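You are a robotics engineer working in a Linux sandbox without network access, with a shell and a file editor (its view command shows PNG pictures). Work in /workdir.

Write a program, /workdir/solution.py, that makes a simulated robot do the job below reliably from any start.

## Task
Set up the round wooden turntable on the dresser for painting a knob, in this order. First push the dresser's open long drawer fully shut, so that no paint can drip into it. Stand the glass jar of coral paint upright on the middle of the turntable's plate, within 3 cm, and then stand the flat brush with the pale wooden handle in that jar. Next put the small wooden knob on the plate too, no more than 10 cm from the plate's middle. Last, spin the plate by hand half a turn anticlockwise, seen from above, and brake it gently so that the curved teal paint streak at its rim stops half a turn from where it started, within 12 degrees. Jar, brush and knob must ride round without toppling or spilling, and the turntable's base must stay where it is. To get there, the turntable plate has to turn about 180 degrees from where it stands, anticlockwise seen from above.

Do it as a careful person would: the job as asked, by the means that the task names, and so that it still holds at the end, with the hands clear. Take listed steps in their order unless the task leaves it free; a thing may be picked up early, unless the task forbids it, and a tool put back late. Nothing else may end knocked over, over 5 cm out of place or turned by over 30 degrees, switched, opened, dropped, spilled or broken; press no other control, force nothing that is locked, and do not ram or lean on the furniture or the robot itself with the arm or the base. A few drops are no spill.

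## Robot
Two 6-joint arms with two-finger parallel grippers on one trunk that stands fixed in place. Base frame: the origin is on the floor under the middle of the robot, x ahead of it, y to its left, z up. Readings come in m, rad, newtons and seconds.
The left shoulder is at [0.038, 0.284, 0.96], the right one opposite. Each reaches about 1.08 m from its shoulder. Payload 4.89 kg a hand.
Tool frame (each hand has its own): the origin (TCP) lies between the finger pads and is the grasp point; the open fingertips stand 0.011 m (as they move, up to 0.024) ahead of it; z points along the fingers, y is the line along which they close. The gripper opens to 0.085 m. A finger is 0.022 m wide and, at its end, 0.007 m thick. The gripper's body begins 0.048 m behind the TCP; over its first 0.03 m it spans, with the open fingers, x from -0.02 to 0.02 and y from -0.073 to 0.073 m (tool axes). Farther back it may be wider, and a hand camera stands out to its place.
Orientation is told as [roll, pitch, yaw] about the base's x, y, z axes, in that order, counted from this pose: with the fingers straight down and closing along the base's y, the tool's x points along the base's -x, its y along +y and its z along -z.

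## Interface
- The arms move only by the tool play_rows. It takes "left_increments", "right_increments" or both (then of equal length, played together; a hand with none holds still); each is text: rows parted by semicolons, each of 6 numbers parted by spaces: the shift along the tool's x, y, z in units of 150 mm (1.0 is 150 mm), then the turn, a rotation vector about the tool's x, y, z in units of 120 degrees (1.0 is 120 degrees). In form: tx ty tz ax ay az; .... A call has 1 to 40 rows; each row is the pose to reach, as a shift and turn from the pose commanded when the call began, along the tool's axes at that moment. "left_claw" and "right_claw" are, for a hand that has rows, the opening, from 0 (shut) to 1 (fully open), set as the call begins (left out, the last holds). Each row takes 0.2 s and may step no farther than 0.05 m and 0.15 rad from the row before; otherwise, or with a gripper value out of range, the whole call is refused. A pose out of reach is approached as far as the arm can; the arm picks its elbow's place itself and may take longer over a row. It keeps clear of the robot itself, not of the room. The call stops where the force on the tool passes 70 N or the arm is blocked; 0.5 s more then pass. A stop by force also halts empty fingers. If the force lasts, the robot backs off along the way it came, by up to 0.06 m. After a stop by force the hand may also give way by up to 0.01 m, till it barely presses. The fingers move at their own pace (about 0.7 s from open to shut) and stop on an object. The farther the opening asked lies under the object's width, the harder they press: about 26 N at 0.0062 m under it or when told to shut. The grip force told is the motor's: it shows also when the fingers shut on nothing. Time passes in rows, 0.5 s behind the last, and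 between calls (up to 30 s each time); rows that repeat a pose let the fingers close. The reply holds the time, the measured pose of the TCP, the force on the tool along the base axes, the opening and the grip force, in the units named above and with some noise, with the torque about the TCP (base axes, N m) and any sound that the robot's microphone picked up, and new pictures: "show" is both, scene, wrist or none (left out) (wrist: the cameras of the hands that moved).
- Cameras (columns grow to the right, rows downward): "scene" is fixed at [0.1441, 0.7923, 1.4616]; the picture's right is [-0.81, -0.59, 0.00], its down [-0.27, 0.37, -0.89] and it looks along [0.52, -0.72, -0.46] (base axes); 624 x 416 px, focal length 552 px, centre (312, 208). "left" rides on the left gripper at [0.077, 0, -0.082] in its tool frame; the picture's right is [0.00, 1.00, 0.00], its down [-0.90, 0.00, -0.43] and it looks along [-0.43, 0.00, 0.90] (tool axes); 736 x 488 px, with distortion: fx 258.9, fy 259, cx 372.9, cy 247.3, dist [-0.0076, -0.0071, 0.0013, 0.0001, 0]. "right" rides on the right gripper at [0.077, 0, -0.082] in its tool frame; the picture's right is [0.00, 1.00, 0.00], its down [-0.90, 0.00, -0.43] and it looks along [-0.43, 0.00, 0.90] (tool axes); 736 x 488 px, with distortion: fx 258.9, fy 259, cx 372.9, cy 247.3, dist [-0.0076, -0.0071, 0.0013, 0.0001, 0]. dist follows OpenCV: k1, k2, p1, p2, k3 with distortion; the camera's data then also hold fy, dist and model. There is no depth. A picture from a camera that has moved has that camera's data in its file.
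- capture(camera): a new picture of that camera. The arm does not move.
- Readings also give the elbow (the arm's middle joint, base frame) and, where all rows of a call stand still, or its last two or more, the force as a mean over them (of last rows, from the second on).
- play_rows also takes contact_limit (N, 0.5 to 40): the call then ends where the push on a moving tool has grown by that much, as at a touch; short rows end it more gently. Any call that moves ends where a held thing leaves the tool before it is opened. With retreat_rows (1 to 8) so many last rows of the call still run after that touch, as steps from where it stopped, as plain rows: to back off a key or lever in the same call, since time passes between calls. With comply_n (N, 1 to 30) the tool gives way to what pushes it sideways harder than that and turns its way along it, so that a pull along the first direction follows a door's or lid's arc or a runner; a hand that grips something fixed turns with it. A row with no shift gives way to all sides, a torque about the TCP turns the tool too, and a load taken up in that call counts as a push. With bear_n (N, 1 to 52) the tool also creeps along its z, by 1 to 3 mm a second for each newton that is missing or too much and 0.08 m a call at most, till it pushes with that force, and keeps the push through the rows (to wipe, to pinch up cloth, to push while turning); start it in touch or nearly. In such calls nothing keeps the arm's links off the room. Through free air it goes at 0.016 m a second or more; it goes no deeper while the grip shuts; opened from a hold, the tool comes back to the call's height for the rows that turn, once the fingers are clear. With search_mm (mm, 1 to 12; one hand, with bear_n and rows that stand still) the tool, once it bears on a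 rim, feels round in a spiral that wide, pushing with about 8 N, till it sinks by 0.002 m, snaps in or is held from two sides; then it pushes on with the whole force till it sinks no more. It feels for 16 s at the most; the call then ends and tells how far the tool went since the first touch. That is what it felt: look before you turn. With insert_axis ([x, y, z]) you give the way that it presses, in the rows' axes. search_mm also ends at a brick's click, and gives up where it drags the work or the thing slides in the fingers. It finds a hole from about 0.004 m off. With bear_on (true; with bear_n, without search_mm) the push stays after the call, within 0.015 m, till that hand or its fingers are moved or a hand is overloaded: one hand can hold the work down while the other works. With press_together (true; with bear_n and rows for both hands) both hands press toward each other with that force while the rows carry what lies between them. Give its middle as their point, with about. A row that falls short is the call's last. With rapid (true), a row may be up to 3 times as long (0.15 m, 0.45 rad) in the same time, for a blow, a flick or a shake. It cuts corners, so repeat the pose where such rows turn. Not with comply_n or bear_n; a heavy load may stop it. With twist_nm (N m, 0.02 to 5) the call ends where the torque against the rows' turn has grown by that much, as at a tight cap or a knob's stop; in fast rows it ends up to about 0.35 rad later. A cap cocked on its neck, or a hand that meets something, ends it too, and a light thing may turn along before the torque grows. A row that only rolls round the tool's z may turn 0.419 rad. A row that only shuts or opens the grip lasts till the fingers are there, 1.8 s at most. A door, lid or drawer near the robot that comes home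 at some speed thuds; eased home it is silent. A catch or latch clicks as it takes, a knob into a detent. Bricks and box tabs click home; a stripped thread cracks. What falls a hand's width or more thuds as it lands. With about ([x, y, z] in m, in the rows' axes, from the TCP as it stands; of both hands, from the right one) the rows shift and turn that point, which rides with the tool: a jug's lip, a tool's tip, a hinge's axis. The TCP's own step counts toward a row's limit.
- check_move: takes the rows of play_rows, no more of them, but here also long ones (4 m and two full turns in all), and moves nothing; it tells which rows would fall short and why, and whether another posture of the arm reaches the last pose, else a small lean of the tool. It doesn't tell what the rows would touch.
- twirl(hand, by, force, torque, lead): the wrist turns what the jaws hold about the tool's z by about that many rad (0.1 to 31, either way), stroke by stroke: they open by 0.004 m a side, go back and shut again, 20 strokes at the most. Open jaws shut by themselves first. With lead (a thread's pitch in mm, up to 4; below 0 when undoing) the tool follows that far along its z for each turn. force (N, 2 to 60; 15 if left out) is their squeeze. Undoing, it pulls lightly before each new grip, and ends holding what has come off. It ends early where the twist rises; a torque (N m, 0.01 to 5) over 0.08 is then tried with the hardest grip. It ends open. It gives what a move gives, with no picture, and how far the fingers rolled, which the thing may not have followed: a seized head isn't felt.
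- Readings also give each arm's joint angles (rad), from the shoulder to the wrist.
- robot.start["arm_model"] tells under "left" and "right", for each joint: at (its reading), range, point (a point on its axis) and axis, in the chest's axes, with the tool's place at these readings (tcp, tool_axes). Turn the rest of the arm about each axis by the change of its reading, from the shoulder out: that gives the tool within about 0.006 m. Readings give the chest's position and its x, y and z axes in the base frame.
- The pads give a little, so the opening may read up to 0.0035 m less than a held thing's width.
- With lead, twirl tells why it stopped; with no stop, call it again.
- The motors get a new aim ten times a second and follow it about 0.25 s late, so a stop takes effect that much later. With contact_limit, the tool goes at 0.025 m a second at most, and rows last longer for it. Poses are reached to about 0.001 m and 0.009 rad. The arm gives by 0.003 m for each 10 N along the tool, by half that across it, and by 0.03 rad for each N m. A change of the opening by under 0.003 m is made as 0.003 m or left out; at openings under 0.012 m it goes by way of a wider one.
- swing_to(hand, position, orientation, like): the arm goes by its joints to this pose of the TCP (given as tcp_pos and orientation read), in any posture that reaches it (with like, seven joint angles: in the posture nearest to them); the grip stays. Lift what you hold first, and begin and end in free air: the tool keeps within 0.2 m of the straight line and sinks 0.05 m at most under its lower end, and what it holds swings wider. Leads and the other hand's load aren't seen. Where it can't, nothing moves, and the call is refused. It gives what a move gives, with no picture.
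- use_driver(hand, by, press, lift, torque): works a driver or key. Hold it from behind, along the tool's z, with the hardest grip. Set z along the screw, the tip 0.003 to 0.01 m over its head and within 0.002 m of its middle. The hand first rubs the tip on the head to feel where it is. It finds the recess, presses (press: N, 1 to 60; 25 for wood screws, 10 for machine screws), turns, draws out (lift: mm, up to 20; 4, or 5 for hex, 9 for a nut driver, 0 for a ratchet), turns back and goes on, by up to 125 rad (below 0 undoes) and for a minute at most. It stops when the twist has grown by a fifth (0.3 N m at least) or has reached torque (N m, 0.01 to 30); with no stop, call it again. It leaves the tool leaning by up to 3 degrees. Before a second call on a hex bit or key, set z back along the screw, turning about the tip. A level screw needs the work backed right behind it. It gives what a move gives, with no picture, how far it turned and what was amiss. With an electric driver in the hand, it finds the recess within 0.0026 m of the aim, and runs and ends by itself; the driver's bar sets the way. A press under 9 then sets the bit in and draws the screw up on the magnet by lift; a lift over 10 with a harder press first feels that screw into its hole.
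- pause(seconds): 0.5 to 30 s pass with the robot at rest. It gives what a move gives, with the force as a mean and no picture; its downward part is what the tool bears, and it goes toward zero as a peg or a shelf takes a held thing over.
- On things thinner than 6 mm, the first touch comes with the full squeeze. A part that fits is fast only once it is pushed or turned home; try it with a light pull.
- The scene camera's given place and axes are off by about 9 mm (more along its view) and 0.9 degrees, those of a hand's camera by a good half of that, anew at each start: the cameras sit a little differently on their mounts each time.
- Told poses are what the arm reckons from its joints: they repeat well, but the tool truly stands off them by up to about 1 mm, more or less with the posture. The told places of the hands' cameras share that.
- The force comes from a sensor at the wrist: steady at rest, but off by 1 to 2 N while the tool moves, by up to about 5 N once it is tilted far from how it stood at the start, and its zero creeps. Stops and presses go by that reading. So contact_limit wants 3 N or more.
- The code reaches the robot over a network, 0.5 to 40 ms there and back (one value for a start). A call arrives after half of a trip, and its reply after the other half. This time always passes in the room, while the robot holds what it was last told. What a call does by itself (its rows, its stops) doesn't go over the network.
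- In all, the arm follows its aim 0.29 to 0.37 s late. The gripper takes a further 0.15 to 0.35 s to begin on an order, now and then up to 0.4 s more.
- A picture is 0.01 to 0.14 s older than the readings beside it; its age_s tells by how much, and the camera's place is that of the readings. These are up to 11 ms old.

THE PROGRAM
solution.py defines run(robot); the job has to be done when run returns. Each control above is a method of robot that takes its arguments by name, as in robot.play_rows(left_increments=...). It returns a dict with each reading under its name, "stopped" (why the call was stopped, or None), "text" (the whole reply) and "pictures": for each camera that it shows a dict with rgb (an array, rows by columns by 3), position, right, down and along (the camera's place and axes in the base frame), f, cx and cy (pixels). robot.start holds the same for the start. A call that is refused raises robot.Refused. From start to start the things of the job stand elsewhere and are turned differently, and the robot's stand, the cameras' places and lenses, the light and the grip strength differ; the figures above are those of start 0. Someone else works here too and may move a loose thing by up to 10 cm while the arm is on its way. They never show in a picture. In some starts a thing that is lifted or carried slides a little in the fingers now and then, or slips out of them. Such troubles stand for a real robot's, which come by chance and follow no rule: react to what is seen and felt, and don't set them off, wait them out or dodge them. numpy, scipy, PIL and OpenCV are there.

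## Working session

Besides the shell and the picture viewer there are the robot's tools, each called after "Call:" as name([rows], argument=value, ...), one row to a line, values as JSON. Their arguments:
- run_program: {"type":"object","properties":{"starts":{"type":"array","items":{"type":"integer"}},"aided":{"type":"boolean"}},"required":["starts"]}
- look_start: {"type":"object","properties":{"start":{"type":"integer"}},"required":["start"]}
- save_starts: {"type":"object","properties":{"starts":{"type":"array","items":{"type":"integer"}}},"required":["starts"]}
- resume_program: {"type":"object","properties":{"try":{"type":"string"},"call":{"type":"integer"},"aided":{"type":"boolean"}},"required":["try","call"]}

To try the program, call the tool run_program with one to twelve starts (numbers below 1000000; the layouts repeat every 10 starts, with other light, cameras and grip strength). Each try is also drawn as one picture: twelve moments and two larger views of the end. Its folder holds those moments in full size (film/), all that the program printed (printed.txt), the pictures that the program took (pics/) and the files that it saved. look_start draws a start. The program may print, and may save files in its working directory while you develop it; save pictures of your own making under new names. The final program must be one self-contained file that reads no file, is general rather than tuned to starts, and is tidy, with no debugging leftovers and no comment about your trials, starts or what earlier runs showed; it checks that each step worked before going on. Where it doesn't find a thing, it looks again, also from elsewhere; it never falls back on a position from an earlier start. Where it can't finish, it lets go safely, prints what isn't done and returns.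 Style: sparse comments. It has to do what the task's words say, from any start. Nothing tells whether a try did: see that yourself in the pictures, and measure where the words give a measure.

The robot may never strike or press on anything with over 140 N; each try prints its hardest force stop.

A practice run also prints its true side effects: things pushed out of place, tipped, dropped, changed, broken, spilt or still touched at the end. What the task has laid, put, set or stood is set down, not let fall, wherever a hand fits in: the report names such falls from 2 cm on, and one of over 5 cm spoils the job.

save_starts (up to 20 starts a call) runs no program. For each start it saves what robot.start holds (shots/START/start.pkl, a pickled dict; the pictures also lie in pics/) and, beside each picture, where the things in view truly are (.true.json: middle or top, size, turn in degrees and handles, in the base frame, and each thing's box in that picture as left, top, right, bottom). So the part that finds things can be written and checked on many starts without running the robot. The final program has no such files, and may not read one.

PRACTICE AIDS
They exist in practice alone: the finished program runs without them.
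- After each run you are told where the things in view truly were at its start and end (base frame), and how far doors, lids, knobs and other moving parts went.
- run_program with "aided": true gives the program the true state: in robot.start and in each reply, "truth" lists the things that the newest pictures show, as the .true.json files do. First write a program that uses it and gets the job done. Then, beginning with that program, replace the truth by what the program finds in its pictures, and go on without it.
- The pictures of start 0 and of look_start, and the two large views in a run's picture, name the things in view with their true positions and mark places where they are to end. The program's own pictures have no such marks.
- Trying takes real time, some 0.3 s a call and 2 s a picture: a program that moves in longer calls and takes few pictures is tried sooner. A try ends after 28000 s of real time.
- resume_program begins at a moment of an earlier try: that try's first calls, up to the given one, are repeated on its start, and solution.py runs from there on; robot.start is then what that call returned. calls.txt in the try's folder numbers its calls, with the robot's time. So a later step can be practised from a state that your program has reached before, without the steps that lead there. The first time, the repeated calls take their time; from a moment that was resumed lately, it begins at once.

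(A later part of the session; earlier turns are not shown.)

```bash
cd /workdir/dev; cat p4_plan.py p5_grip.py
```

```text
# ---------------------------------------------------------------- keeping clear

def box(frame, low, high):
    back, middle, half = inverse(frame), np.add(low, high) / 2, np.subtract(high, low) / 2

    def distance(points):
        d = np.abs(apply(back, points) - middle) - half
        return np.linalg.norm(np.maximum(d, 0), axis=1) + np.minimum(d.max(1), 0)
    return distance


def post(foot, radius, height):
    def distance(points):
        out = np.linalg.norm(points[:, :2] - foot[:2], axis=1) - radius
        up = np.abs(points[:, 2] - foot[2] - height / 2) - height / 2
        return np.hypot(np.maximum(out, 0), np.maximum(up, 0)) + np.minimum(np.maximum(out, up), 0)
    return distance


def beads(balls):
    return lambda points: (cdist(points, balls[:, :3]) - balls[:, 3]).min(1)


def carried(T, balls):
    return np.column_stack([apply(T, balls[:, :3]), balls[:, 3]])


def chain(a, b, radius, count):
    return np.column_stack([np.linspace(a, b, count), np.full(count, radius)])


# Bodies as rows of x, y, z and radius.
BALLS = {
    "jar": np.array([[*p, 0.004] for p in round_shape((0.038, 0.004), (0.038, 0.04), (0.038, 0.081), count=16)]),
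    "knob": np.array([[0, 0, 0.019, 0.017], [0, 0, 0.010, 0.010]]),
    "brush": np.vstack([chain((-0.099, 0, 0), (0.0, 0, 0), 0.008, 9)]
                       + [chain((0.02, y, 0), (0.099, y, 0), 0.008, 7) for y in (-0.012, 0.012)]),
}
PALM = np.array([(0, 0, -0.068, 0.022), (0, 0, -0.105, 0.044), (0, 0, -0.135, 0.044),
                 (0.084, 0, -0.095, 0.035), (0.055, 0, -0.122, 0.022)])


@functools.lru_cache(None)
def finger_balls(opening):
    tip, y = tip_ahead(opening), opening / 2
    side = [(x * wide, y + out, tip - back, r) for x in (-1, 1) for wide, out, back, r in
            ((0.008, 0.0045, 0.003, 0.003), (0.008, 0.005, 0.014, 0.004), (0.007, 0.009, 0.025, 0.006),
             (0.005, 0.014, 0.037, 0.009), (0.005, 0.022, 0.051, 0.009))]
    side += [(0, y + 0.015, -0.042, 0.018), (0, 0.03 + 0.6 * y, -0.063, 0.022)]
    return np.vstack([side, np.multiply(side, (1, -1, 1, 1))])


def arm_balls(arm):
    """For each joint from the shoulder's lift on, the link that it moves."""
    p, n, z = arm.point, arm.axis[1], arm.tcp[:3, 2]
    upper_end = p[2] + n * ((p[1] - p[2]) @ n)
    return {1: np.vstack([chain((p[1] + upper_end) / 2, upper_end, 0.062, 4), [[*upper_end, 0.08]]]),
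            2: np.vstack([[[*p[2], 0.075]], chain(p[2], p[3], 0.052, 8)]),
            3: chain(p[3] - 0.025 * unit(p[4] - p[3]), p[4], 0.057, 4),
            4: chain(p[4] - 0.015 * unit(arm.wrist - p[4]), arm.wrist, 0.057, 3),
            5: chain(arm.wrist - 0.025 * z, arm.wrist + 0.08 * z, 0.054, 3)}


class Planner:
    """Checks poses and paths of one hand, with its opening and load, against a set of solids."""

    def __init__(self, hand, solids, opening, load=np.zeros((0, 4))):
        self.hand, self.solids = hand, solids
        self.front = np.vstack([finger_balls(opening), load])

    def room(self, T, touching=(), q=None):
        """Least clearance at T, or -1 out of reach. Fingers and load may meet the solids named in touching."""
        q = self.hand.reach(T) if q is None else q
        if q is None:
            return -1.0
        balls, n = np.vstack([carried(T, self.front), carried(T, PALM), self.hand.balls(q)]), len(self.front)
        return min((f(balls[:, :3]) - balls[:, 3])[n if name in touching else 0:].min() for name, f in self.solids.items())

    def line(self, path, touching=(), wanted=0.0):
        """Least clearance along straight moves through path; gives up once it is under wanted."""
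        least, before = 1.0, None
        for T in [path[0], *resample(path, 0.015, 0.1)]:
            q = self.hand.reach(T)
            if q is None or (before is not None and np.abs(q - before).max() > 0.5):
                return -1.0
            least, before = min(least, self.room(T, touching, q)), q
            if least < wanted:
                break
        return least

    def clears(self, path, under, growth=0.1):
        """Whether a load that is lifted off the solids named in under gets along path with a growing margin."""
        first = self.room(path[0], under) - 0.003
        return self.line(path, under, -0.02) > -0.02 and all(
            self.room(T, under) >= min(0.015, first + growth * gap(path[0], T)[0]) for T in resample(path, 0.012, 0.1))

    def route(self, start, goal):
        """Poses of a free way from start to goal by the joints, or None."""
        hand, arm = self.hand, self.hand.arm
        first, last = arm.solve(start, arm.rest), hand.reach(goal)
        if first is None or last is None:
            return None
        at_first, at_last = self.room(start, q=first) - 0.003, self.room(goal) - 0.003

        def raised(T, up, back):
            return shifted(T, Z * up - back * heading(hand.toward(T[:3, 3])))

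        def free(q):
            T = arm.forward(q)
            wanted = min(0.025, at_first + 0.2 * gap(T, start)[0], at_last + 0.2 * gap(T, goal)[0])
            return self.room(T, q=q) >= wanted

        ways = [[]]
        for by in ((0.05, 0.02), (0.12, 0.05), (0.2, 0.16)):
            ways += [[raised(start, *by)], [raised(goal, *by)], [raised(start, *by), raised(goal, *by)]]
        ways += [[hand.home], [raised(start, 0.12, 0.05), hand.home, raised(goal, 0.12, 0.05)]]
        for way in ways:
            stops = [first, *map(hand.reach, way), last]
            if any(q is None for q in stops):
                continue
            qs = [q for a, b in zip(stops, stops[1:]) for q in np.linspace(a, b, int(np.abs(b - a).max() / 0.05) + 2)[1:]]
            if all(map(free, qs)):
                return [*map(arm.forward, qs[:-1]), goal]
        return None


# ---------------------------------------------------------------- hands

class Slipped(Trouble):
    """The held thing has left the fingers."""


class Hand:
    """Moves one arm and keeps track of the pose it was last told."""

    def __init__(self, name, robot, readings, mounts):
        self.name, self.robot, self.readings, self.mounts = name, robot, readings, mounts
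        chest = pose(Rotation.from_matrix(np.array(readings["chest axes"]).T).as_matrix(), readings["chest position"])
        self.arm = Arm(readings["arm_model"][name], chest)
        self.links = arm_balls(self.arm)
        self.side = 1 if name == "left" else -1
        self.home = tool((0.44, 0.38 * self.side, 1.3), deg(-35) * self.side, deg(20))
        self.aim, self.opening = self.tcp, 0.085
        self.holds, self.grip = None, None

    def read(self, key):
        return np.array(self.readings[f"{self.name}_{key}"])

    @property
    def tcp(self):
        return pose(Rotation.from_euler("xyz", self.read("orientation")).as_matrix() @ FINGERS_DOWN, self.read("tcp_pos"))

    @property
    def joints(self):
        return self.read("joint angles")[Arm.REAL]

    def toward(self, p):
        """The heading in which the fingers best lean to reach p."""
        return bearing(np.asarray(p) - self.arm.base) + deg(10) * self.side

    def reach(self, T):
        """Joint angles for T that keep away from the stretched elbow and the flat wrist."""
        q = self.arm.solve(T, self.arm.rest)
        return q if q is not None and q[2] > 0.24 and 0.3 < abs(q[4]) < 2.8 else None

    def balls(self, q):
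        frames = self.arm.frames(q)
        return np.vstack([carried(frames[k], balls) for k, balls in self.links.items()])

    def covers(self):
        """Point sets that enclose the gripper."""
        y = float(self.read("opening")) / 2
        boxes = [(0.012, y + 0.011, -0.01, 0.026), (0.016, y + 0.035, -0.09, -0.01), (0.045, 0.045, -0.25, -0.07)]
        return [apply(self.aim, list(itertools.product((-x, x), (-y, y), z))) for x, y, *z in boxes]

    def body(self, T):
        q = self.arm.solve(T, self.arm.rest)
        gripper = carried(T, np.vstack([PALM, finger_balls(self.opening)]))
        return np.vstack([self.balls(self.joints if q is None else q), gripper])

    def rows(self, poses):
        steps = [inverse(self.aim) @ T for T in poses]
        return "; ".join(" ".join(f"{v:.5f}" for v in (*S[:3, 3] / 0.15, *rotvec(S[:3, :3]) / deg(120))) for S in steps)

    def note(self, poses, stopped):
        """Update the aim after a call with these rows."""
        if not stopped:
            self.aim = poses[-1]
        elif "row's line" in stopped:
            here = self.tcp
            self.aim = min(resample([self.aim, *poses], 0.0004, 0.004), key=lambda T: np.dot(gap(T, here), (1, 0.02)))
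        else:
            self.aim = self.tcp

    def play(self, poses, opening=None, **options):
        """Play poses as rows; returns why the arm stopped early, or None."""
        if opening is not None:
            self.opening = opening
            options[f"{self.name}_claw"] = opening / 0.085
        for i in range(0, len(poses), 40):
            part = poses[i:i + 40]
            reply = self.robot.play_rows(**{f"{self.name}_increments": self.rows(part)}, **options)
            self.readings.update(reply)
            self.note(part, reply["stopped"])
            if DEBUG: print("     .", self.name[0], reply["time"], self.tcp[:3, 3], self.read("contact_force"), self.read("opening"), (reply["stopped"] or "")[:75], reply.get("sound") or "")
            if self.holds and "left the tool" in (reply["stopped"] or ""):
                raise Slipped(f"the {self.holds} slipped out of the fingers")
            if reply["stopped"]:
                return reply["stopped"]
        return None

    def move(self, *path, step=0.04, opening=None, ease=False):
        """Move through free air."""
        self.settle(self.play(resample([self.aim, *path], step, 3.5 * step, ease), opening))

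    def settle(self, stopped):
        off, turned = gap(self.aim, self.tcp)
        if stopped or off > 0.02 or turned > 0.1:
            self.play(resample([self.aim, self.tcp], 0.04, 0.12))
            raise Trouble(f"the {self.name} arm didn't get to its place ({stopped or 'out of reach'})")
        if off > 0.002 or turned > 0.012:
            self.aim = self.tcp

    def feel(self, *path, force=4, step=0.002):
        """Move along path until something is touched; returns whether it was."""
        return self.play(resample([self.aim, *path], step, 0.03), contact_limit=force) is not None

    def set_fingers(self, opening):
        self.play([self.aim], opening)
        return float(self.read("opening"))

    def look(self):
        reply = self.robot.capture(camera=self.name)
        if DEBUG: record(self, reply)
        return View(self.name, reply["pictures"][self.name], self.mounts, float(self.read("opening")))


def move_together(hands, goals):
    count = max(len(resample([h.aim, g], 0.04, 0.12)) for h, g in zip(hands, goals))
    paths = [resample([h.aim, g], 0.04, 0.12, count=count) for h, g in zip(hands, goals)]
    reply = hands[0].robot.play_rows(**{f"{h.name}_increments": h.rows(p) for h, p in zip(hands, paths)})
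    hands[0].readings.update(reply)
    for h, p in zip(hands, paths):
        h.note(p, reply["stopped"])
    for h in hands:
        h.settle(reply["stopped"])


# ---------------------------------------------------------------- ways to grip and to set down

# cost: how unwelcome the choice is; width: what the shut fingers should read; rise: the offset from
# which the open fingers come in.
Grip = collections.namedtuple("Grip", "cost pose width opening rise")
# legs lead from the grip to a pose over the place where the thing is set; away leads off from there.
Plan = collections.namedtuple("Plan", "cost hand grip place legs away")
# Degrees by which the fingers may lean, and by which they may turn from the arm's own heading.
TILTS, SWINGS = (10, 20, 30, 38, 45), (0, -25, 25, -50, 50, -80, 80)


def finger_drop(R, opening):
    """How far the lowest corner of the fingertips lies under the TCP."""
    return -tip_ahead(opening) * R[2, 2] + 0.011 * abs(R[2, 0]) + (opening / 2 + 0.004) * abs(R[2, 1])


def grip_at(point, R, width, lowest):
    """Tool pose with the pads at point and the fingertips reaching down to the height lowest."""
    z = lowest + finger_drop(R, width)
    ahead = min((z - point[2]) / -R[2, 2], 0.016)
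    return pose(R, [*(point[:2] - ahead * R[:2, 2]), z])


def jar_grips(hand, place):
    """The jar is as wide as the gripper opens, so it is pinched by its wall."""
    foot = place[:3, 3]
    for tilt, swing, side in itertools.product(TILTS, SWINGS, (1, -1)):
        yaw = hand.toward(foot) + deg(swing)
        wall = foot + side * 0.038 * heading(yaw + math.pi / 2) + Z * (JAR_HEIGHT - 0.016)
        G = grip_at(wall, tool(foot, yaw, deg(tilt))[:3, :3], 0.005, foot[2] + JAR_HEIGHT - 0.033)
        yield Grip(tilt / 30 + abs(swing) / 80, G, 0.006, 0.030, Z * 0.048)


def knob_grips(hand, place):
    """The fingers close across the head, square to the knob's axis."""
    head, floor = apply(place, Z * 0.021), spot_under("knob", place)[2]
    ways = [(abs(swing) / 80, hand.toward(head) + deg(swing)) for swing in SWINGS]
    if abs(place[2, 2]) < 0.7:
        ways = [(0, bearing(place[:3, 2] * sign)) for sign in (1, -1)]
    rolls = (0,) if place[2, 2] > 0.7 else (0, math.pi)
    for (cost, yaw), tilt, roll, opening in itertools.product(ways, TILTS, rolls, (0.06, 0.046)):
        G = grip_at(head, tool(head, yaw, deg(tilt), roll)[:3, :3], 0.033, floor + 0.003)
        yield Grip(cost + abs(tilt - 20) / 30 + (opening < 0.05), G, 0.033, opening, Z * 0.045)


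def brush_grips(hand, place):
    stations = ((-0.045, 0.025, 0.0), (-0.02, 0.023, 0.2), (0.035, 0.036, 0.6), (0.052, 0.036, 0.8), (-0.085, 0.023, 1.2))
    for (x, width, cost), tilt, roll, spare in itertools.product(
            stations, (12, 0, 23, -12, 33, -23, 42, -33, -42), (0, math.pi), (0.022, 0.012)):
        R = place[:3, :3] @ tool((0, 0, 0), 0, deg(tilt), roll)[:3, :3]
        point = apply(place, [x, 0, 0])
        G = grip_at(point, R, width, point[2] - BRUSH_THICK / 2 + 0.002)
        cost += abs(tilt - 10) / 50 + 0.5 * (spare < 0.02) + 0.2 * (roll > 0)
        yield Grip(cost, G, width, width + spare, 0.035 * R[:, 2] / R[2, 2])


GRIPS = {"jar": jar_grips, "knob": knob_grips, "brush": brush_grips}


def approach(grip):
    """Poses from which the hand looks at the thing, first from farther off, and the grip itself."""
    near = shifted(grip.pose, grip.rise)
    return [shifted(near, -0.075 * near[:3, 2] - 0.025 * X), near, grip.pose]


def tightness(room):
    """Cost of a small clearance."""
    return math.inf if room < 0.002 else max(0.0, 0.03 / (room + 0.008) - 0.8)


def round_places(name, hand, place, grip, spots, tilt=0.0):
    """Places on the spots, each with its cost, at which a round thing's axis has the given tilt."""
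    closing = grip.pose[:3, 1]
    for wanted in {tilt, -tilt}:
        R = turn(closing, wrap(wanted - angle_about(closing, Z, place[:3, 2])))
        fingers = R @ grip.pose[:3, 2]
        swings = SWINGS if R.trace() > 2.8 and not tilt else range(-150, 181, 30)
        for (cost, spot), swing in itertools.product(spots if fingers[2] < -0.6 else [], swings):
            by = wrap(hand.toward(spot) + deg(swing) - bearing(fingers))
            yield cost + abs(swing) / 160 + abs(by) / 4, resting(name, turn(Z, by) @ R @ place[:3, :3], spot)


def brush_places(hand, jar):
    """The brush leans away from the gripper, so that it comes to rest on the rim and not in the palm."""
    for lean, swing in itertools.product((31, 24), range(-165, 181, 15)):
        azimuth = hand.toward(jar) + deg(swing)
        yield abs(lean - 31) / 10 + abs(swing) / 180, shifted(leaning_brush(jar, azimuth, deg(lean)), -0.004 * heading(azimuth))


def descent(place):
    """Poses by which a thing comes down to just over its place; the brush enters the jar in the middle."""
    if not is_standing_brush(place):
        return [shifted(place, Z * 0.02), shifted(place, Z * 0.012)]
    inward = -0.018 * heading(bearing(place[:3, 0]))
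    return [shifted(place, inward + Z * (JAR_HEIGHT + 0.03)), shifted(place, inward + Z * 0.053), shifted(place, Z * 0.012)]


def lifts(start, outward):
    """Ways up from start: straight, or after drawing the thing out from under the plate's rim."""
    yield [shifted(start, Z * 0.045)]
    for by in (0.015, 0.025):
        yield [shifted(start, outward * by + Z * 0.002), shifted(start, outward * (by + 0.005) + Z * 0.045)]


def level_paths(start, goal):
    """Ways from start to over goal that keep a thing upright and low: along, up and across."""
    low, over = shifted(start, Z * 0.012), shifted(goal, Z * 0.02)
    at = lambda s, z: shifted(blend(low, over, s), Z * (z - blend(low, over, s)[2, 3]))
    for up, flat in [(0.02, s) for s in (0.8, 0.65, 0.5, 0.35, 0.2, 0)] + [(0.06, 0), (0.11, 0)]:
        height = max(goal[2, 3], start[2, 3]) + up
        yield [[low, at(flat, low[2, 3])], [at(flat, height)], [at(1, height), over]]
```

```bash
cd /workdir/dev; cat p6_job.py x_debug.py
```

```text
# ---------------------------------------------------------------- the job

# Poses of the left hand for looking over the dresser: place, yaw, tilt and roll. The right one mirrors them.
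SURVEY = [((0.44, 0.25, 1.24), 0, 20, 0), ((0.62, 0.20, 1.16), 20, 5, 0), ((0.70, 0.28, 1.17), 0, 15, 55),
          ((0.80, 0.22, 1.20), 0, 25, 0), ((0.58, 0.30, 1.10), -15, 50, 0)]
SECOND_SURVEY = [((0.52, 0.42, 1.22), -10, 10, 0), ((0.72, 0.40, 1.20), -30, 15, 0), ((0.74, 0.22, 1.24), 0, 15, -40),
                 ((0.40, 0.20, 1.15), 0, 5, 0)]
SPOTTERS = {"jar": spot_jar, "knob": spot_knob, "brush": spot_brush}


def survey_pose(hand, place, yaw, tilt, roll):
    return tool(np.multiply(place, (1, hand.side, 1)), deg(yaw) * hand.side, deg(tilt), deg(roll) * hand.side)


class Job:
    def __init__(self, robot):
        readings, self.mounts = dict(robot.start), {name: np.eye(4) for name in HANDS}
        self.hands = [Hand(name, robot, readings, self.mounts) for name in HANDS]
        self.top = self.plate = self.drawer = self.marks = None
        self.places, self.clutter = {}, np.zeros((0, 4))
        if DEBUG: JOB.append(self)

    # ---- what stands where

    def survey(self):
        """Calibrate the hand cameras and find the dresser and what is on it."""
        views = []
        for poses in (SURVEY, SECOND_SURVEY):
            for p in poses:
                move_together(self.hands, [survey_pose(h, *p) for h in self.hands])
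                views += [h.look() for h in self.hands]
            z = calibrate(views, self.mounts)
            self.top = z and find_top(views, z)
            self.plate = find_plate(views, self.top) if self.top else None
            self.drawer = find_drawer(views, self.top) if self.top else None
            if self.plate is not None and self.drawer is not None:
                break
        else:
            raise Trouble("the dresser, its open drawer or the turntable can't be made out")
        self.marks = paint_marks(views, self.plate)
        for name in ("jar", "brush"):
            self.note(name, self.find_on_top(name, views))
        self.clutter = find_clutter(views, self.top, self.covers())
        self.note("knob", self.find_on_top("knob", views))
        move_together(self.hands, [h.home for h in self.hands])

    def covers(self, *without):
        """Point sets of the things that may hide others."""
        things = {n: apply(T, np.vstack([p for p, _ in SHAPES[n]])) for n, T in self.places.items()}
        things["plate"] = PLATE[0][0] + self.plate
        return [points for name, points in things.items() if name not in without]

    def find_on_top(self, name, views):
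        grid, covers = self.top.grid(0.003), self.covers(name)
        free = (self.top.inset(grid.xy) > 0.008) & (grid.distance(self.plate) > PLATE_RADIUS - 0.02)
        if len(self.clutter):
            free &= cKDTree(self.clutter[:, :2]).query(grid.xy, distance_upper_bound=0.02)[0] > 0.018
        rough, score = SPOTTERS[name](views, grid, self.top.z, free, covers)
        if DEBUG: print("   spot", name, score)
        return refine(name, rough, views, covers) if score > 0.4 else None

    def find_on_plate(self, name, views):
        grid, covers = Grid(self.plate, PLATE_RADIUS + BRUSH_HALF, 0.003), self.covers(name, "plate")
        if name == "knob":
            return knob_on_plate(views, self.plate, covers)
        rough, score = SPOTTERS[name](views, grid, self.plate[2], grid.distance(self.plate) < PLATE_RADIUS, covers)
        if DEBUG: print("   spot on plate", name, score)
        return refine(name, rough, views, covers) if score > 0.5 else None

    def note(self, name, found):
        """Keep the pose at which a thing was found, or forget its place; returns whether it was found."""
        if DEBUG: compare(name, found)
        self.places.pop(name, None)
        if found is not None:
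            self.places[name] = found
        return found is not None

    def locate(self, name, views):
        return self.note(name, self.find_on_top(name, views)) or self.note(name, self.find_on_plate(name, views))

    def confirm(self, name, views):
        """Check a thing at the place where it is thought to be."""
        if self.support(self.places[name]) == "plate":
            return self.note(name, self.find_on_plate(name, views))
        return self.note(name, refine(name, self.places[name], views, self.covers(name)))

    def tour(self):
        """Look over the dresser again; yields the pictures so far after each pose."""
        views = []
        for p in SURVEY[:4] + SECOND_SURVEY:
            for hand in self.hands:
                if self.try_travel(hand, survey_pose(hand, *p), 0.085):
                    views.append(hand.look())
            if len(views) > 2:
                yield views

    def search(self, name):
        if not any(self.locate(name, views) for views in self.tour()):
            raise Trouble(f"the {name} is nowhere to be seen")

    def support(self, place):
        return "plate" if place[2, 3] > self.top.z + PLATE_RISE - 0.005 else "top"

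    def solids(self, hand, *without, places=None, parked=True):
        """What this hand has to keep clear of; the other hand counts as parked or as where it is."""
        frame, depth, side = self.top.frame, self.top.depth, self.top.width / 2
        other = self.other(hand)
        solids = {
            "top": box(frame, (0, -side, -0.04), (depth, side, 0)),
            "front": box(frame, (0.012, -side, -1), (depth, side, -0.04)),
            "wall": box(frame, (depth, -3, -1), (depth + 1, 3, 2)),
            "side table": box(frame, (-0.3, -3, -1), (depth, -side - 0.01, 0.1)),
            "stand": box(np.eye(4), (-1, -0.6, 0), (0.17, 0.6, 0.8)),
            "plate": post(self.plate - Z * PLATE_THICK, PLATE_RADIUS, PLATE_THICK),
            "other": beads(other.body(other.home if parked else other.aim) + (0, 0, 0, 0.025)),
        }
        if self.drawer is not None:
            solids["drawer"] = box(frame, (self.drawer[0] - 0.035, -side, -1), (0, side, self.drawer[1]))
        if len(self.clutter):
            solids["clutter"] = beads(self.clutter)
        for name, T in (places or self.places).items():
            solids[name] = post(T[:3, 3], JAR_RADIUS, JAR_HEIGHT) if name == "jar" else beads(carried(T, BALLS[name]))
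        return {name: solid for name, solid in solids.items() if name not in without}

    # ---- getting about

    def other(self, hand):
        return self.hands[hand is self.hands[0]]

    def try_travel(self, hand, goal, opening=None):
        opening = hand.opening if opening is None else opening
        if max(gap(hand.aim, goal)) < 0.003 and opening == hand.opening:
            return True
        planner = Planner(hand, self.solids(hand, parked=False), max(opening, hand.opening))
        way = planner.route(hand.aim, goal)
        if way is not None:
            hand.move(*way, opening=opening)
        return way is not None

    def travel(self, hand, goal, opening=None):
        if not self.try_travel(hand, goal, opening):
            raise Trouble(f"the {hand.name} arm finds no free way")

    def park(self, hand):
        self.travel(hand, hand.home, 0.085)

    def watch(self, hand, point, along=None):
        """A picture of point by an idle hand, if possible taken along the given level direction."""
        def unwelcome(yaw, distance):
            askew = 0 if along is None else 1 - abs(heading(yaw) @ along)
            return askew * 2 + abs(wrap(yaw - hand.toward(point) + deg(25) * hand.side)) / 2 + distance * 3

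        options = itertools.product(hand.toward(point) + np.radians(np.arange(-75, 76, 15)), (0.36, 0.44, 0.52))
        planner = Planner(hand, self.solids(hand, parked=False), 0.085)
        for yaw, distance in sorted(options, key=lambda o: unwelcome(*o)):
            T = tool(point, yaw, deg(20))
            T = shifted(T, -T[:3, :3] @ (CAMERA[:3, 3] + distance * CAMERA[:3, 2]))
            if planner.room(T) > 0.04 and self.try_travel(hand, T, 0.085):
                break
        return hand.look()

    def inspect(self):
        """Pictures of the turntable from both sides."""
        return [self.watch(hand, self.plate + Z * 0.04) for hand in self.hands]

    # ---- moving a thing

    def outward(self, name):
        """The level direction that leads a thing away from the plate's rim."""
        offsets = apply(self.places[name], BALLS[name][:, :3]) - self.plate
        return heading(bearing(min(offsets, key=np.linalg.norm)))

    def complete(self, name, hand, grip, targets, limit=math.inf):
        """The cheapest plan that begins with this grip and costs less than limit, or None."""
        place = self.places[name]
        solids, held = self.solids(hand, name), inverse(place) @ grip.pose
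        empty = Planner(hand, solids, grip.opening)
        loaded = Planner(hand, solids, grip.width, carried(inverse(held), BALLS[name]))
        under = (self.support(place),)
        cost = grip.cost + tightness(empty.room(grip.pose, under))
        if cost >= limit or empty.line(approach(grip), under, 0.002) < 0.002:
            return None
        options, first = [], hand.reach(grip.pose)
        for extra, goal in targets(hand, place, grip):
            last = hand.reach(goal @ held) if cost + extra < limit else None
            if last is not None:
                room = empty.room(goal @ held, (self.support(goal),), last)
                options.append((cost + extra + tightness(room) + 0.15 * np.abs(last - first).max(), goal))
        for cost, goal in sorted((o for o in options if o[0] < limit), key=lambda o: o[0])[:8]:
            at, on = goal @ held, (self.support(goal),)
            down = [T @ held for T in descent(goal)]
            carry, away = None, approach(grip._replace(pose=at))[1::-1]
            if is_standing_brush(goal):
                away = [at @ pose(p=(0, 0, -0.05)), shifted(at @ pose(p=(0, 0, -0.1)), Z * 0.03)]
            else:
                carry = next((p for p in level_paths(grip.pose, at) if loaded.clears(p, under)), None)
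            if carry is None and name != "jar":
                lift = next((p for p in lifts(grip.pose, self.outward(name)) if loaded.clears([grip.pose, *p], under, 0)), None)
                way = lift and loaded.route(lift[-1], down[0])
                carry = way and lift + way
            if carry and empty.line([*down, at, *away], on, 0.002) >= 0.002:
                return Plan(cost, hand, grip, goal, carry, away)
        return None

    def plan(self, name, targets):
        grips = [(hand, grip) for hand in self.hands for grip in GRIPS[name](hand, self.places[name])]
        best = None
        for hand, grip in sorted(grips, key=lambda g: g[1].cost):
            limit = best.cost - 0.1 if best else math.inf
            if grip.cost < limit and hand.reach(grip.pose) is not None:
                best = self.complete(name, hand, grip, targets, limit) or best
        return best

    def recheck(self, name, plan, targets):
        """Look at the thing: the plan made to fit its place, or None where it has moved or gone."""
        before = self.places[name]
        if not self.confirm(name, [plan.hand.look()]):
            return None
        shift, turned = gap(before, self.places[name])
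        if shift > 0.012 or turned > 0.15:
            return None
        grip = plan.grip._replace(pose=self.places[name] @ inverse(before) @ plan.grip.pose)
        return self.complete(name, plan.hand, grip, targets)

    def pick(self, name, targets):
        """Grip the thing; returns the plan for it, or None where no grip leads to one of the targets."""
        for _ in range(7):
            if name not in self.places:
                self.search(name)
            plan = self.plan(name, targets)
            if DEBUG: describe(name, plan)
            if plan is None:
                return None
            hand, far = plan.hand, approach(plan.grip)[0]
            self.park(self.other(hand))
            self.travel(hand, far, plan.grip.opening)
            plan = self.recheck(name, plan, targets)
            if plan is None:
                continue
            hand.move(approach(plan.grip)[1], step=0.025)
            plan = self.recheck(name, plan, targets)
            if plan is not None and self.close_on(name, plan):
                return plan
            hand.move(far, step=0.025)
        raise Trouble(f"the {name} can't be gripped")

    def close_on(self, name, plan):
        hand, grip = plan.hand, plan.grip
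        near = approach(grip)[1]
        hand.move(near, step=0.02)
        touched = hand.feel(grip.pose, force=5, step=0.004)
        if not touched or gap(hand.aim, grip.pose)[0] < 0.004:
            if touched:
                hand.move(shifted(hand.aim, Z * 0.003))
            width = hand.set_fingers(0)
            if max(0.002, grip.width - 0.007) < width < grip.width + 0.007:
                hand.holds, hand.grip = name, inverse(self.places.pop(name)) @ hand.aim
                return True
            hand.set_fingers(grip.opening)
        hand.move(near, step=0.015)
        return False

    def check_hold(self, hand):
        """Make sure that the thing is still held, and see how it now sits in the fingers."""
        if hand.read("opening") < 0.002:
            raise Slipped(f"the {hand.holds} slipped out of the fingers")
        views = [hand.look()]
        if DEBUG: compare(hand.holds, hand.aim @ inverse(hand.grip))
        if hand.holds == "brush":
            views = [self.watch(self.other(hand), apply(hand.aim @ inverse(hand.grip), (0.03, 0, 0)), hand.aim[:3, 1])]

    def put(self, plan):
        """Carry the held thing to its place, set it down by touch and let go."""
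        hand, name = plan.hand, plan.hand.holds
        hand.move(plan.carry[0], step=0.012, ease=True)
        if DEBUG: hand.look(); compare(hand.holds, hand.aim @ inverse(hand.grip))
        hand.move(*plan.carry[1:], step=0.03, ease=True)
        self.check_hold(hand)
        at, (over, *down) = plan.place @ hand.grip, [T @ hand.grip for T in descent(plan.place)]
        hand.move(over, step=0.02)
        hand.feel(*down, step=0.005) or hand.feel(shifted(at, -Z * 0.012))
        if DEBUG: print("  set down", name, (hand.aim[:3, 3] - at[:3, 3]) * 1000)
        self.places[name] = hand.aim @ inverse(hand.grip)
        hand.holds = None
        hand.set_fingers(plan.grip.opening)
        hand.move(*plan.away, step=0.02, ease=True)

    def bring(self, name, targets):
        """Move a thing to one of the targets; returns False where it can't be planned."""
        for _ in range(4):
            plan = self.pick(name, targets)
            if plan is None:
                return False
            try:
                self.put(plan)
                return True
            except Slipped as slip:
                print(f"{slip}; fetching it again")
                hand = plan.hand
                hand.holds = None
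                hand.set_fingers(plan.grip.opening)
                if DEBUG: hand.look()
                self.try_travel(hand, shifted(hand.aim @ pose(p=(0, 0, -0.06)), Z * 0.06), 0.085)
        raise Trouble(f"the {name} keeps slipping")

    # ---- the steps

    def at_drawer(self, x, y, yaw, first_tilt):
        """Tool pose with the shut fingertips at x and y in the top's frame, level with the drawer's front."""
        tilt = np.interp(x, (self.drawer[0] - 0.04, 0), (first_tilt, deg(38)))
        return self.top.frame @ tool((x, y, self.drawer[1] - 0.05), yaw, tilt) @ pose(p=(0, 0, -tip_ahead(0)))

    def plan_push(self):
        options = []
        for hand, y, yaw, tilt in itertools.product(self.hands, (0.02, 0.08), (0, 25), (38, 30, 22, 16)):
            way = (y * hand.side, -deg(yaw) * hand.side, deg(tilt))
            before = self.at_drawer(self.drawer[0] - 0.07, *way)
            path = [shifted(before, Z * 0.45), before, *(self.at_drawer(x, *way) for x in (-0.07, -0.035, 0, 0.02))]
            room = Planner(hand, self.solids(hand, "drawer"), 0).line(path, ("front",))
            options.append((tightness(room - 0.005) + y + yaw / 100 + (38 - tilt) / 50, hand, way, path[0], before))
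        best = min(options, key=lambda o: o[0])
        if DEBUG: print("  drawer", self.drawer, best[0], best[1].name, best[2])
        if best[0] == math.inf:
            raise Trouble("the drawer is out of reach")
        return best[1:]

    def shut_drawer(self):
        hand, way, above, before = self.plan_push()
        tip = self.at_drawer
        self.travel(hand, above, 0)
        hand.move(before)
        reached = lambda: apply(inverse(self.top.frame) @ hand.tcp, [0, 0, tip_ahead(0)])[0]
        stopped = hand.play([tip(x, *way) for x in np.arange(0.004, self.drawer[0] - 0.07, -0.007)[::-1]])
        lag, shut = 0.004 - reached(), False
        for x in np.arange(0.007, 0.07, 0.003):
            if stopped or shut:
                break
            stopped = hand.play([tip(x, *way)])
            shut = x - reached() > lag + 0.004
        shut = shut and reached() > -0.003
        if DEBUG: print("  drawer pushed", reached(), lag, hand.read("contact_force"))
        hand.move(tip(min(reached(), 0) - 0.03, *way), before, step=0.02)
        hand.move(above, opening=0.085)
        views = [hand.look(), self.other(hand).look()]
        self.drawer = find_drawer(views, self.top)
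        if not shut or self.drawer is not None:
            raise Trouble("the drawer doesn't shut")

    def jar_is_set(self, views):
        return self.note("jar", self.find_on_plate("jar", views)) and np.linalg.norm(self.places["jar"][:3, 3] - self.plate) < 0.018

    def set_jar(self):
        targets = lambda hand, place, grip: upright_places(hand, place, grip, [(0, self.plate)])
        for _ in range(3):
            if not self.bring("jar", targets):
                raise Trouble("the jar is out of reach")
            if self.jar_is_set(self.inspect()):
                return
        raise Trouble("the jar doesn't stand on the middle of the plate")

    def brush_stands(self, views):
        return self.note("brush", find_brush_in_jar(views, self.places["jar"][:3, 3], self.covers("brush", "plate", "jar")))

    def handy_places(self):
        """Places on the top where the brush lies free and one of the hands can grip it with ease."""
        planners = [Planner(hand, self.solids(hand, "brush"), 0.047) for hand in self.hands]
        solids = self.solids(self.hands[0], "brush", "top", "front", "other").values()
        now, found = self.places["brush"], []
        spots = self.top.grid(0.03).points(self.top.z + BRUSH_THICK / 2).reshape(-1, 3)
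        for spot, yaw in itertools.product(spots, np.radians(np.arange(0, 360, 20))):
            T = pose(turn(Z, yaw), spot)
            body = apply(T, BALLS["brush"][:, :3])
            if self.top.inset(body).min() > 0.02 and min(f(body).min() for f in solids) > 0.025:
                grip = next(brush_grips(None, T))
                room = max(min(p.room(G, ("top",)) for G in approach(grip)) for p in planners)
                if room > 0.012:
                    found.append((np.dot(gap(now, T), (2, 0.3)) + tightness(room), T))
        return found

    def stand_brush(self):
        def targets(hand, place, grip):
            near_middle = abs(apply(inverse(place), grip.pose[:3, 3])[0] + 0.03) < 0.035
            return brush_places(hand, self.places["jar"][:3, 3]) if near_middle else []

        for _ in range(4):
            if self.bring("brush", targets):
                views = self.inspect()
                self.jar_is_set(views)
                if self.brush_stands(views):
                    return
            else:
                places = self.handy_places()
                if not self.bring("brush", lambda *_: places):
                    raise Trouble("the brush is out of reach")
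        raise Trouble("the brush doesn't stand in the jar")

    def knob_is_set(self, views):
        return self.note("knob", self.find_on_plate("knob", views)) and np.linalg.norm(self.places["knob"][:3, 3] - self.plate) < 0.093

    def set_knob(self):
        def targets(hand, place, grip):
            near = bearing(hand.arm.base - self.plate)
            spots = [(abs(a) / 120, self.plate + 0.078 * heading(near + deg(a))) for a in range(-120, 121, 30)]
            return upright_places(hand, place, grip, spots)

        for _ in range(3):
            if not self.bring("knob", targets):
                raise Trouble("the knob is out of reach")
            if self.knob_is_set(self.inspect()):
                return
        raise Trouble("the knob doesn't stand on the plate")

    def spun(self, T, angle):
        return pose(p=self.plate) @ pose(turn(Z, angle)) @ pose(p=-self.plate) @ T

    def stroke(self, angle):
        """Lead the plate round by a fingertip that rides on it, easing in and out."""
        angles, options = np.linspace(0, angle, int(abs(angle) / 0.25) + 2), []
        for hand in self.hands:
            scenes = [self.solids(hand, places={n: self.spun(T, a) for n, T in self.places.items()}) for a in angles]
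            for swing, tilt in itertools.product(range(-90, 91, 15), (10, 20)):
                a = bearing(hand.arm.base - self.plate) - angle / 2 + deg(swing)
                T = tool(self.plate + 0.125 * heading(a), a + math.pi, deg(tilt)) @ pose(p=(0, 0, -tip_ahead(0)))
                room = min(Planner(hand, s, 0).room(self.spun(T, b), ("plate",)) for s, b in zip(scenes, angles))
                options.append((tightness(room - 0.005) + abs(swing) / 150 + tilt / 50, hand, T))
        cost, hand, T = min(options, key=lambda o: o[0])
        if DEBUG: print("  stroke", math.degrees(angle), cost, hand.name, T[:3, 3])
        if cost == math.inf:
            raise Trouble("no finger can reach the plate")
        self.park(self.other(hand))
        self.travel(hand, shifted(T @ pose(p=(0, 0, -0.05)), Z * 0.02), 0)
        hand.move(shifted(T, Z * 0.014), step=0.02)
        if not hand.feel(shifted(T, -Z * 0.008)):
            raise Trouble("the finger doesn't meet the plate")
        start = hand.aim
        hand.play([start] * 3, bear_n=6)
        s = np.linspace(0, 1, int(np.clip(abs(angle) * 16, 6, 38)) + 1)[1:]
        hand.play([self.spun(start, angle * v) for v in [*(s * s * (3 - 2 * s)), 1, 1]], bear_n=6)
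        self.places = {n: self.spun(T, angle) for n, T in self.places.items()}
        hand.move(shifted(hand.aim, Z * 0.015), step=0.005)
        hand.move(shifted(hand.aim @ pose(p=(0, 0, -0.05)), Z * 0.01), step=0.02)

    def angle_left(self, views):
        turned = turned_since(self.marks, paint_marks(views, self.plate, self.covers("plate")))
        if turned is None:
            raise Trouble("the paint streak can't be made out")
        return math.pi - wrap(turned - deg(120)) - deg(120)

    def spin_plate(self):
        for _ in range(5):
            views = self.inspect()
            left = self.angle_left(views)
            if DEBUG: print("  angle left", math.degrees(left))
            if abs(left) < deg(4):
                break
            self.stroke(left)
        else:
            raise Trouble("the streak doesn't stop half a turn on")
        if not (self.jar_is_set(views) and self.brush_stands(views) and self.knob_is_set(views)):
            raise Trouble("jar, brush and knob haven't all kept their places")

    def withdraw(self):
        """Set down whatever is still held and take both hands away."""
        for hand in self.hands:
            with contextlib.suppress(Trouble):
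                if self.top is not None and self.plate is not None:
                    self.park(hand)


def run(robot):
    job = Job(robot)
    steps = [("look over the dresser", job.survey), ("shut the drawer", job.shut_drawer),
             ("stand the jar on the plate", job.set_jar), ("stand the brush in the jar", job.stand_brush),
             ("put the knob on the plate", job.set_knob), ("spin the plate half a turn", job.spin_plate)]
    try:
        while steps:
            steps[0][1]()
            print("Done:", steps.pop(0)[0])
    except (Trouble, robot.Refused) as trouble:
        if DEBUG: import traceback; traceback.print_exc(file=_out)
        print(f"Stopped: {trouble}. Not done: {', '.join(name for name, _ in steps)}.")
    job.withdraw()


DEBUG = True
LOG = []
import pickle, sys, io, time, traceback
np.set_printoptions(precision=4, suppress=True, linewidth=200)
_run = run
_out = open("trace.txt", "w")
_print = print
def print(*a):
    a = [round(float(v), 3) if isinstance(v, (float, np.floating)) else v for v in a]
    _print(*a, file=_out, flush=True)
    if not str(a[0]).startswith("  ") and not str(a[0]).startswith("Done"):
        _print(*a)
JOB = []
TRUE = {}
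NAMES = {"jar": "mixing jar", "knob": "wooden knob", "brush": "flat brush"}
def record(hand, reply):
    truth = {t["name"]: t for t in reply.get("truth") or []}
    TRUE.update({k: dict(v, at=len(LOG)) for k, v in truth.items()})
    j = JOB[0]
    pic = dict(reply["pictures"][hand.name]); pic["rgb"] = np.asarray(pic["rgb"], np.uint8)
    LOG.append(dict(hand=hand.name, pic=pic, opening=float(hand.read("opening")), time=hand.readings["time"], tcp=hand.tcp, truth=truth,
                    places={k: v.copy() for k, v in j.places.items()}, holds={h.name: (h.holds, h.grip, h.aim) for h in j.hands}, caller=[f.name for f in traceback.extract_stack()[-7:-2]]))
    print("    pic", len(LOG) - 1, hand.name, LOG[-1]["caller"][-3:])
def compare(name, T):
    t = TRUE.get(NAMES[name])
    if T is None:
        print("  FOUND", name, None, t and (t["centre"], t["yaw"], t["tilt"])); return
    c = apply(T, [0, 0, {"jar": 0.0425, "knob": 0.015, "brush": 0}[name]])
    print("  FOUND", name, c.round(3), round(math.degrees(bearing(T[:3, 0]))), round(math.degrees(math.acos(np.clip(T[2, 2], -1, 1)))),
          *(("err", ((c - t["centre"]) * 1000).round(0), "true yaw/tilt", t["yaw"], t["tilt"], "pic", t["at"]) if t else ()))
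def describe(name, plan):
    if plan is None:
        print("  PLAN", name, None); return
    z = plan.grip.pose[:3, 2]; held = inverse(JOB[0].places[name]) @ plan.grip.pose; g = (plan.place @ held)[:3, 2]
    print("  PLAN", name, plan.hand.name, "cost %.2f grip %.2f" % (plan.cost, plan.grip.cost), "tilt %.0f yaw %.0f" % (math.degrees(math.acos(-z[2])), math.degrees(bearing(z))),
          "open", plan.grip.opening, "held", held[:3, 3].round(3), "-> tilt %.0f yaw %.0f" % (math.degrees(math.acos(-g[2])), math.degrees(bearing(g))), plan.place[:3, 3].round(3), len(plan.carry))
def run(robot):
    t = time.process_time()
    try:
        _run(robot)
    finally:
        pickle.dump(LOG, open("log.pkl", "wb"))
        j = JOB[0]
        if j.top:
            pickle.dump(dict(mounts=j.mounts, top=(j.top.frame, j.top.depth, j.top.width), plate=j.plate, clutter=j.clutter, marks=j.marks), open("cal.pkl", "wb"))
        print("  cpu", time.process_time() - t)
```

```bash
cd /workdir/dev; cat t_common.py t_plan.py t_mc.py t7.py tr.sh; ls ../runs | tail -40; ls ..
```

```text
import glob,pickle,time,json,sys,types,os
os.chdir('/tmp'); sys.path.insert(0,'/workdir/dev')
for f in sorted(glob.glob('/workdir/dev/p[1-9]_*.py'))+['/workdir/dev/x_debug.py']: exec(compile(open(f).read(),f,'exec'))
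print=_print
from mont import mont
def u8(a): return np.clip(a,0,255).astype(np.uint8)
def load(run):
    """job (with top, plate), views, log"""
    d=f'/workdir/runs/{run}'; L=pickle.load(open(d+'/log.pkl','rb')); c=pickle.load(open(d+'/cal.pkl','rb'))
    i=int(run.split('start')[1]); s=pickle.load(open(f'/workdir/shots/{i%10}/start.pkl','rb')); JOB.clear()
    j=Job(types.SimpleNamespace(start=s))
    if isinstance(c,tuple): j.mounts.update(c[0]); j.z=c[1]+0.0007
    else:
        j.mounts.update(c['mounts']); j.top=Top(*c['top']); j.plate=c['plate']; j.clutter=c['clutter']; j.marks=c['marks']; j.z=j.top.z
    L=[l for l in L if l['hand']!='scene']
    return j,[View(l['hand'],l['pic'],j.mounts,l['opening']) for l in L],L
def show(v):
    c=classes(v); col={'yellow':(110,110,0),'coral':(255,0,0),'tan':(255,200,200),'grey':(0,160,255),'dark':(120,0,160),'teal':(0,255,0)}
    return u8(sum(c[k][...,None]*np.array(col[k]) for k in col)*(0.4+0.6*v.clear[...,None]))
def truth(i):
    T={}
    for c in ('left','right','scene'):
        for t in json.load(open(f'/workdir/shots/{i%10}/pics/000_{c}.true.json'))['things']: T[t['name']]=t
    return T
def gray(a,lo=-1,hi=1): return u8(np.dstack([(a-lo)/(hi-lo)*255]*3))
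def crop(v,c,half,size=300,shapes=(),image=None):
    c=np.array(c); uv=v.project(c); r=half/np.linalg.norm(c-v.eye)*259; k=size/2/r
    M=np.array([[k,0,size/2-uv[0]*k],[0,k,size/2-uv[1]*k]]); im=cv2.warpAffine(u8(v.rgb if image is None else image),M,(size,size),flags=cv2.INTER_CUBIC)
    for T,shape,col in shapes:
        for p,_ in shape:
            h=cv2.convexHull(v.project(apply(T,p)).astype(np.float32))[:,0]@M[:,:2].T+M[:,2]
            cv2.polylines(im,[np.round(h*8).astype(np.int32)],True,col,1,cv2.LINE_AA,3)
    return im
import glob,pickle,time,json,sys,types,os
os.chdir('/tmp')
for f in sorted(glob.glob('/workdir/dev/p[1-9]_*.py'))+['/workdir/dev/x_debug.py']: exec(compile(open(f).read(),f,'exec'))
print=_print
def truth(i):
    T={}
    for c in ('left','right','scene'):
        for t in json.load(open(f'/workdir/shots/{i%10}/pics/000_{c}.true.json'))['things']: T[t['name']]=t
    return T
def make(i):
    s=pickle.load(open(f'/workdir/shots/{i}/start.pkl','rb')); JOB.clear()
    j=Job(types.SimpleNamespace(start=s)); T=truth(i); c=np.array(T['turntable']['top'])
    j.plate=c; j.top=Top(pose(p=(c[0]-0.117,0,0.905)),0.477,1.046)
    j.places={'jar':pose(p=[*T['mixing jar']['centre'][:2],.905]),'knob':pose(p=[*T['wooden knob']['centre'][:2],.905]),'brush':pose(turn(Z,deg(T['flat brush']['yaw'])),T['flat brush']['centre'])}
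    j.clutter=np.array([(c[0]+0.106+x,c[1]-0.36+y,.917,.015) for x in np.arange(-.06,.061,.012) for y in np.arange(-.07,.071,.012)])
    for h in j.hands: h.aim=h.home
    return j
def jar_t(j): return lambda hand, place, grip: upright_places(hand, place, grip, [(0, j.plate)])
def brush_t(j): return lambda hand, place, grip: brush_places(hand, j.places["jar"][:3, 3]) if abs(apply(inverse(place), grip.pose[:3, 3])[0] + 0.03) < 0.035 else []
def knob_t(j):
    def targets(hand, place, grip):
        near = bearing(hand.arm.base - j.plate)
        spots = [(abs(a) / 120, j.plate + 0.078 * heading(near + deg(a))) for a in range(-120, 121, 30)]
        return upright_places(hand, place, grip, spots)
    return targets
if __name__=='__main__':
  for i in range(10):
    j=make(i); print(i)
    for name,t in (('jar',jar_t),('brush',brush_t),('knob',knob_t)):
        t0=time.time(); p=j.plan(name,t(j)); describe(name,p)
        if p is None and name=='brush':
            H=j.handy_places(); p=j.plan(name,lambda *_:H); describe(name,p)
            if p: j.places[name]=p.place; p=j.plan(name,t(j)); describe(name,p)
        if p:
            w=Planner(p.hand,j.solids(p.hand),0.085).route(p.hand.home,approach(p.grip)[0]); j.places[name]=p.place
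            w2=Planner(p.hand,j.solids(p.hand),0.085).route(p.away[-1],p.hand.home)
            print('      %.1fs'%(time.time()-t0),w and len(w),w2 and len(w2))
from t_common import *
import multiprocessing as mp
RUN={0:'009_start0',1:'009_start1',2:'009_start2',3:'008_start3',4:'009_start4',5:'009_start5',6:'009_start6',7:'009_start7',8:'009_start8',9:'009_start9'}
def brush_t(j): return lambda hand, place, grip: brush_places(hand, j.places["jar"][:3, 3]) if abs(apply(inverse(place), grip.pose[:3, 3])[0] + 0.03) < 0.035 else []
def world(seed):
    rng=np.random.default_rng(seed); i=seed%10
    j,V,L=load(RUN[i]); j.places=dict(L[12]['places']); j.places['jar']=pose(p=j.plate)
    for h in j.hands: h.aim=h.home
    while seed>=10:
        p=j.plate+rng.uniform(.19,.30)*heading(deg(rng.uniform(-100,5))); p[2]=j.top.z+.008
        if rng.random()<.25: p+=rng.uniform(.03,.1)*heading(rng.uniform(0,7))
        T=pose(turn(Z,rng.uniform(0,2*math.pi)),p); b=carried(T,BALLS['brush'])
        if (np.linalg.norm(b[:,:2]-j.plate[:2],axis=1)-b[:,3]-PLATE_RADIUS).min()>-.007 and (j.top.inset(b[:,:3])-b[:,3]).min()>0.002 and (beads(j.clutter)(b[:,:3])-b[:,3]).min()>.005 and np.linalg.norm(b[:,:3]-j.places['knob'][:3,3],axis=1).min()>.04:
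            j.places['brush']=T; break
    return j
def one(seed):
    j=world(seed); t=time.time(); T=j.places['brush']; b=carried(T,BALLS['brush'])
    s='%d tx %.2f rel %s yaw %d gap %.3f: '%(seed,j.plate[0],(T[:2,3]-j.plate[:2]).round(2),math.degrees(bearing(T[:3,0])),(np.linalg.norm(b[:,:2]-j.plate[:2],axis=1)-b[:,3]-PLATE_RADIUS).min())
    out=[]
    for k in range(3):
        p=j.plan('brush',brush_t(j))
        if p: out.append('direct %.1f'%p.cost); break
        H=j.handy_places(); p=j.plan('brush',lambda *_:H)
        if not p: out.append('NONE'); break
        out.append('reloc %.1f'%p.cost); j.places['brush']=p.place
    return s+' '.join(out)+' %.0fs'%(time.time()-t)
if __name__=='__main__':
    seeds=eval(sys.argv[1])
    with mp.Pool(2) as P: R=P.map(one,seeds,1)
    for r in R:
        if 'reloc' in r or 'NONE' in r: print(r)
    print(len(R),'direct',sum('reloc' not in r and 'NONE' not in r for r in R),'none',sum('NONE' in r for r in R))
from t_common import *
runs=['010_start%d'%s for s in (11,15,20,22,23,24,26,27,28,29,31,35)]+['009_start%d'%s for s in (0,1,2,4,6,8,9)]
for r in runs:
    j,V,L=load(r); n=len(L); out=[r]
    for k in range(n):
        c=L[k]['caller']; h=[(a,v) for a,v in L[k]['holds'].items() if v[0]]
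        if h and ((h[0][1][0]=='jar' and c[-1]=='check_hold') or c[-2:]==['check_hold','watch']):
            name,grip,aim=h[0][1]; hand=j.hands[h[0][0]=='right']; hand.aim=aim; hand.readings[hand.name+'_opening']=.025
            T=find_in_hand(name,aim,grip,[V[k]],hand.covers() if name=='brush' else []); t=L[k]['truth'].get(NAMES[name]) or L[k-1]['truth'][NAMES[name]]
            if T is None: out.append(name+' None'); continue
            d=gap(T,aim@inverse(grip))
            out.append('%s err %s tilt %.0f/%d change %.0fmm %.0fd'%(name,((apply(T,Z*.0425*(name=='jar'))-t['centre'])*1000).round(0).astype(int),math.degrees(math.acos(T[2,2])),t['tilt'],d[0]*1000,math.degrees(d[1])))
    print(' | '.join(out))
print()
for r in runs:
    j,V,L=load(r); n=len(L); out=[r]
    for ks in ([k for k in range(n) if 'set_jar' in L[k]['caller']][-2:],[k for k in range(n) if 'stand_brush' in L[k]['caller']][-2:],[n-2,n-1]):
        t=L[ks[0]]['truth']; jar=np.array(t['mixing jar']['centre'])-Z*.0425; j.places={'jar':pose(p=jar)}; vs=[V[k] for k in ks]
        T=find_brush_in_jar(vs,jar,j.covers('plate')); J=fit_jar(pose(p=jar+(.003,.002,0)),vs,[])
        out.append(('None' if T is None else str(((T[:3,3]-t['flat brush']['centre'])*1000).round(0).astype(int)))+' J'+('None' if J is None else '%.0f'%(np.linalg.norm(J[:3,3]-jar)*1000)))
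    print(' | '.join(out))
#!/bin/bash
# summary of notable lines of a run
for d in /workdir/runs/$1_start*; do echo "== $(basename $d)"; python3 - $d/trace.txt <<'P'
import sys,re
for l in open(sys.argv[1]):
    m=re.search(r'err \[(.*?)\]',l)
    if m and max(abs(float(v)) for v in m.group(1).split())>=6: print(l.rstrip()[:150])
    elif 'None' in l or 'left the tool' in l or 'Stopped' in l or 'again' in l or 'Error' in l: print(l.rstrip()[:150])
    elif 'set down' in l and abs(float(l.split()[-1].strip('[]') or l.split()[-2]))>3.5: print(l.rstrip())
P
done
002_start0
002_start1
003_start4
004_start1
004_start16
004_start5
004_start7
005_start4
006_start4
006_start5
007_start0
007_start3
008_start0
008_start3
008_start6
009_start0
009_start1
009_start2
009_start4
009_start5
009_start6
009_start7
009_start8
009_start9
010_start11
010_start15
010_start20
010_start22
010_start23
010_start24
010_start26
010_start27
010_start28
010_start29
010_start31
010_start35
dev
dev_ctx3a
pics
runs
shots
solution.py
start0
```

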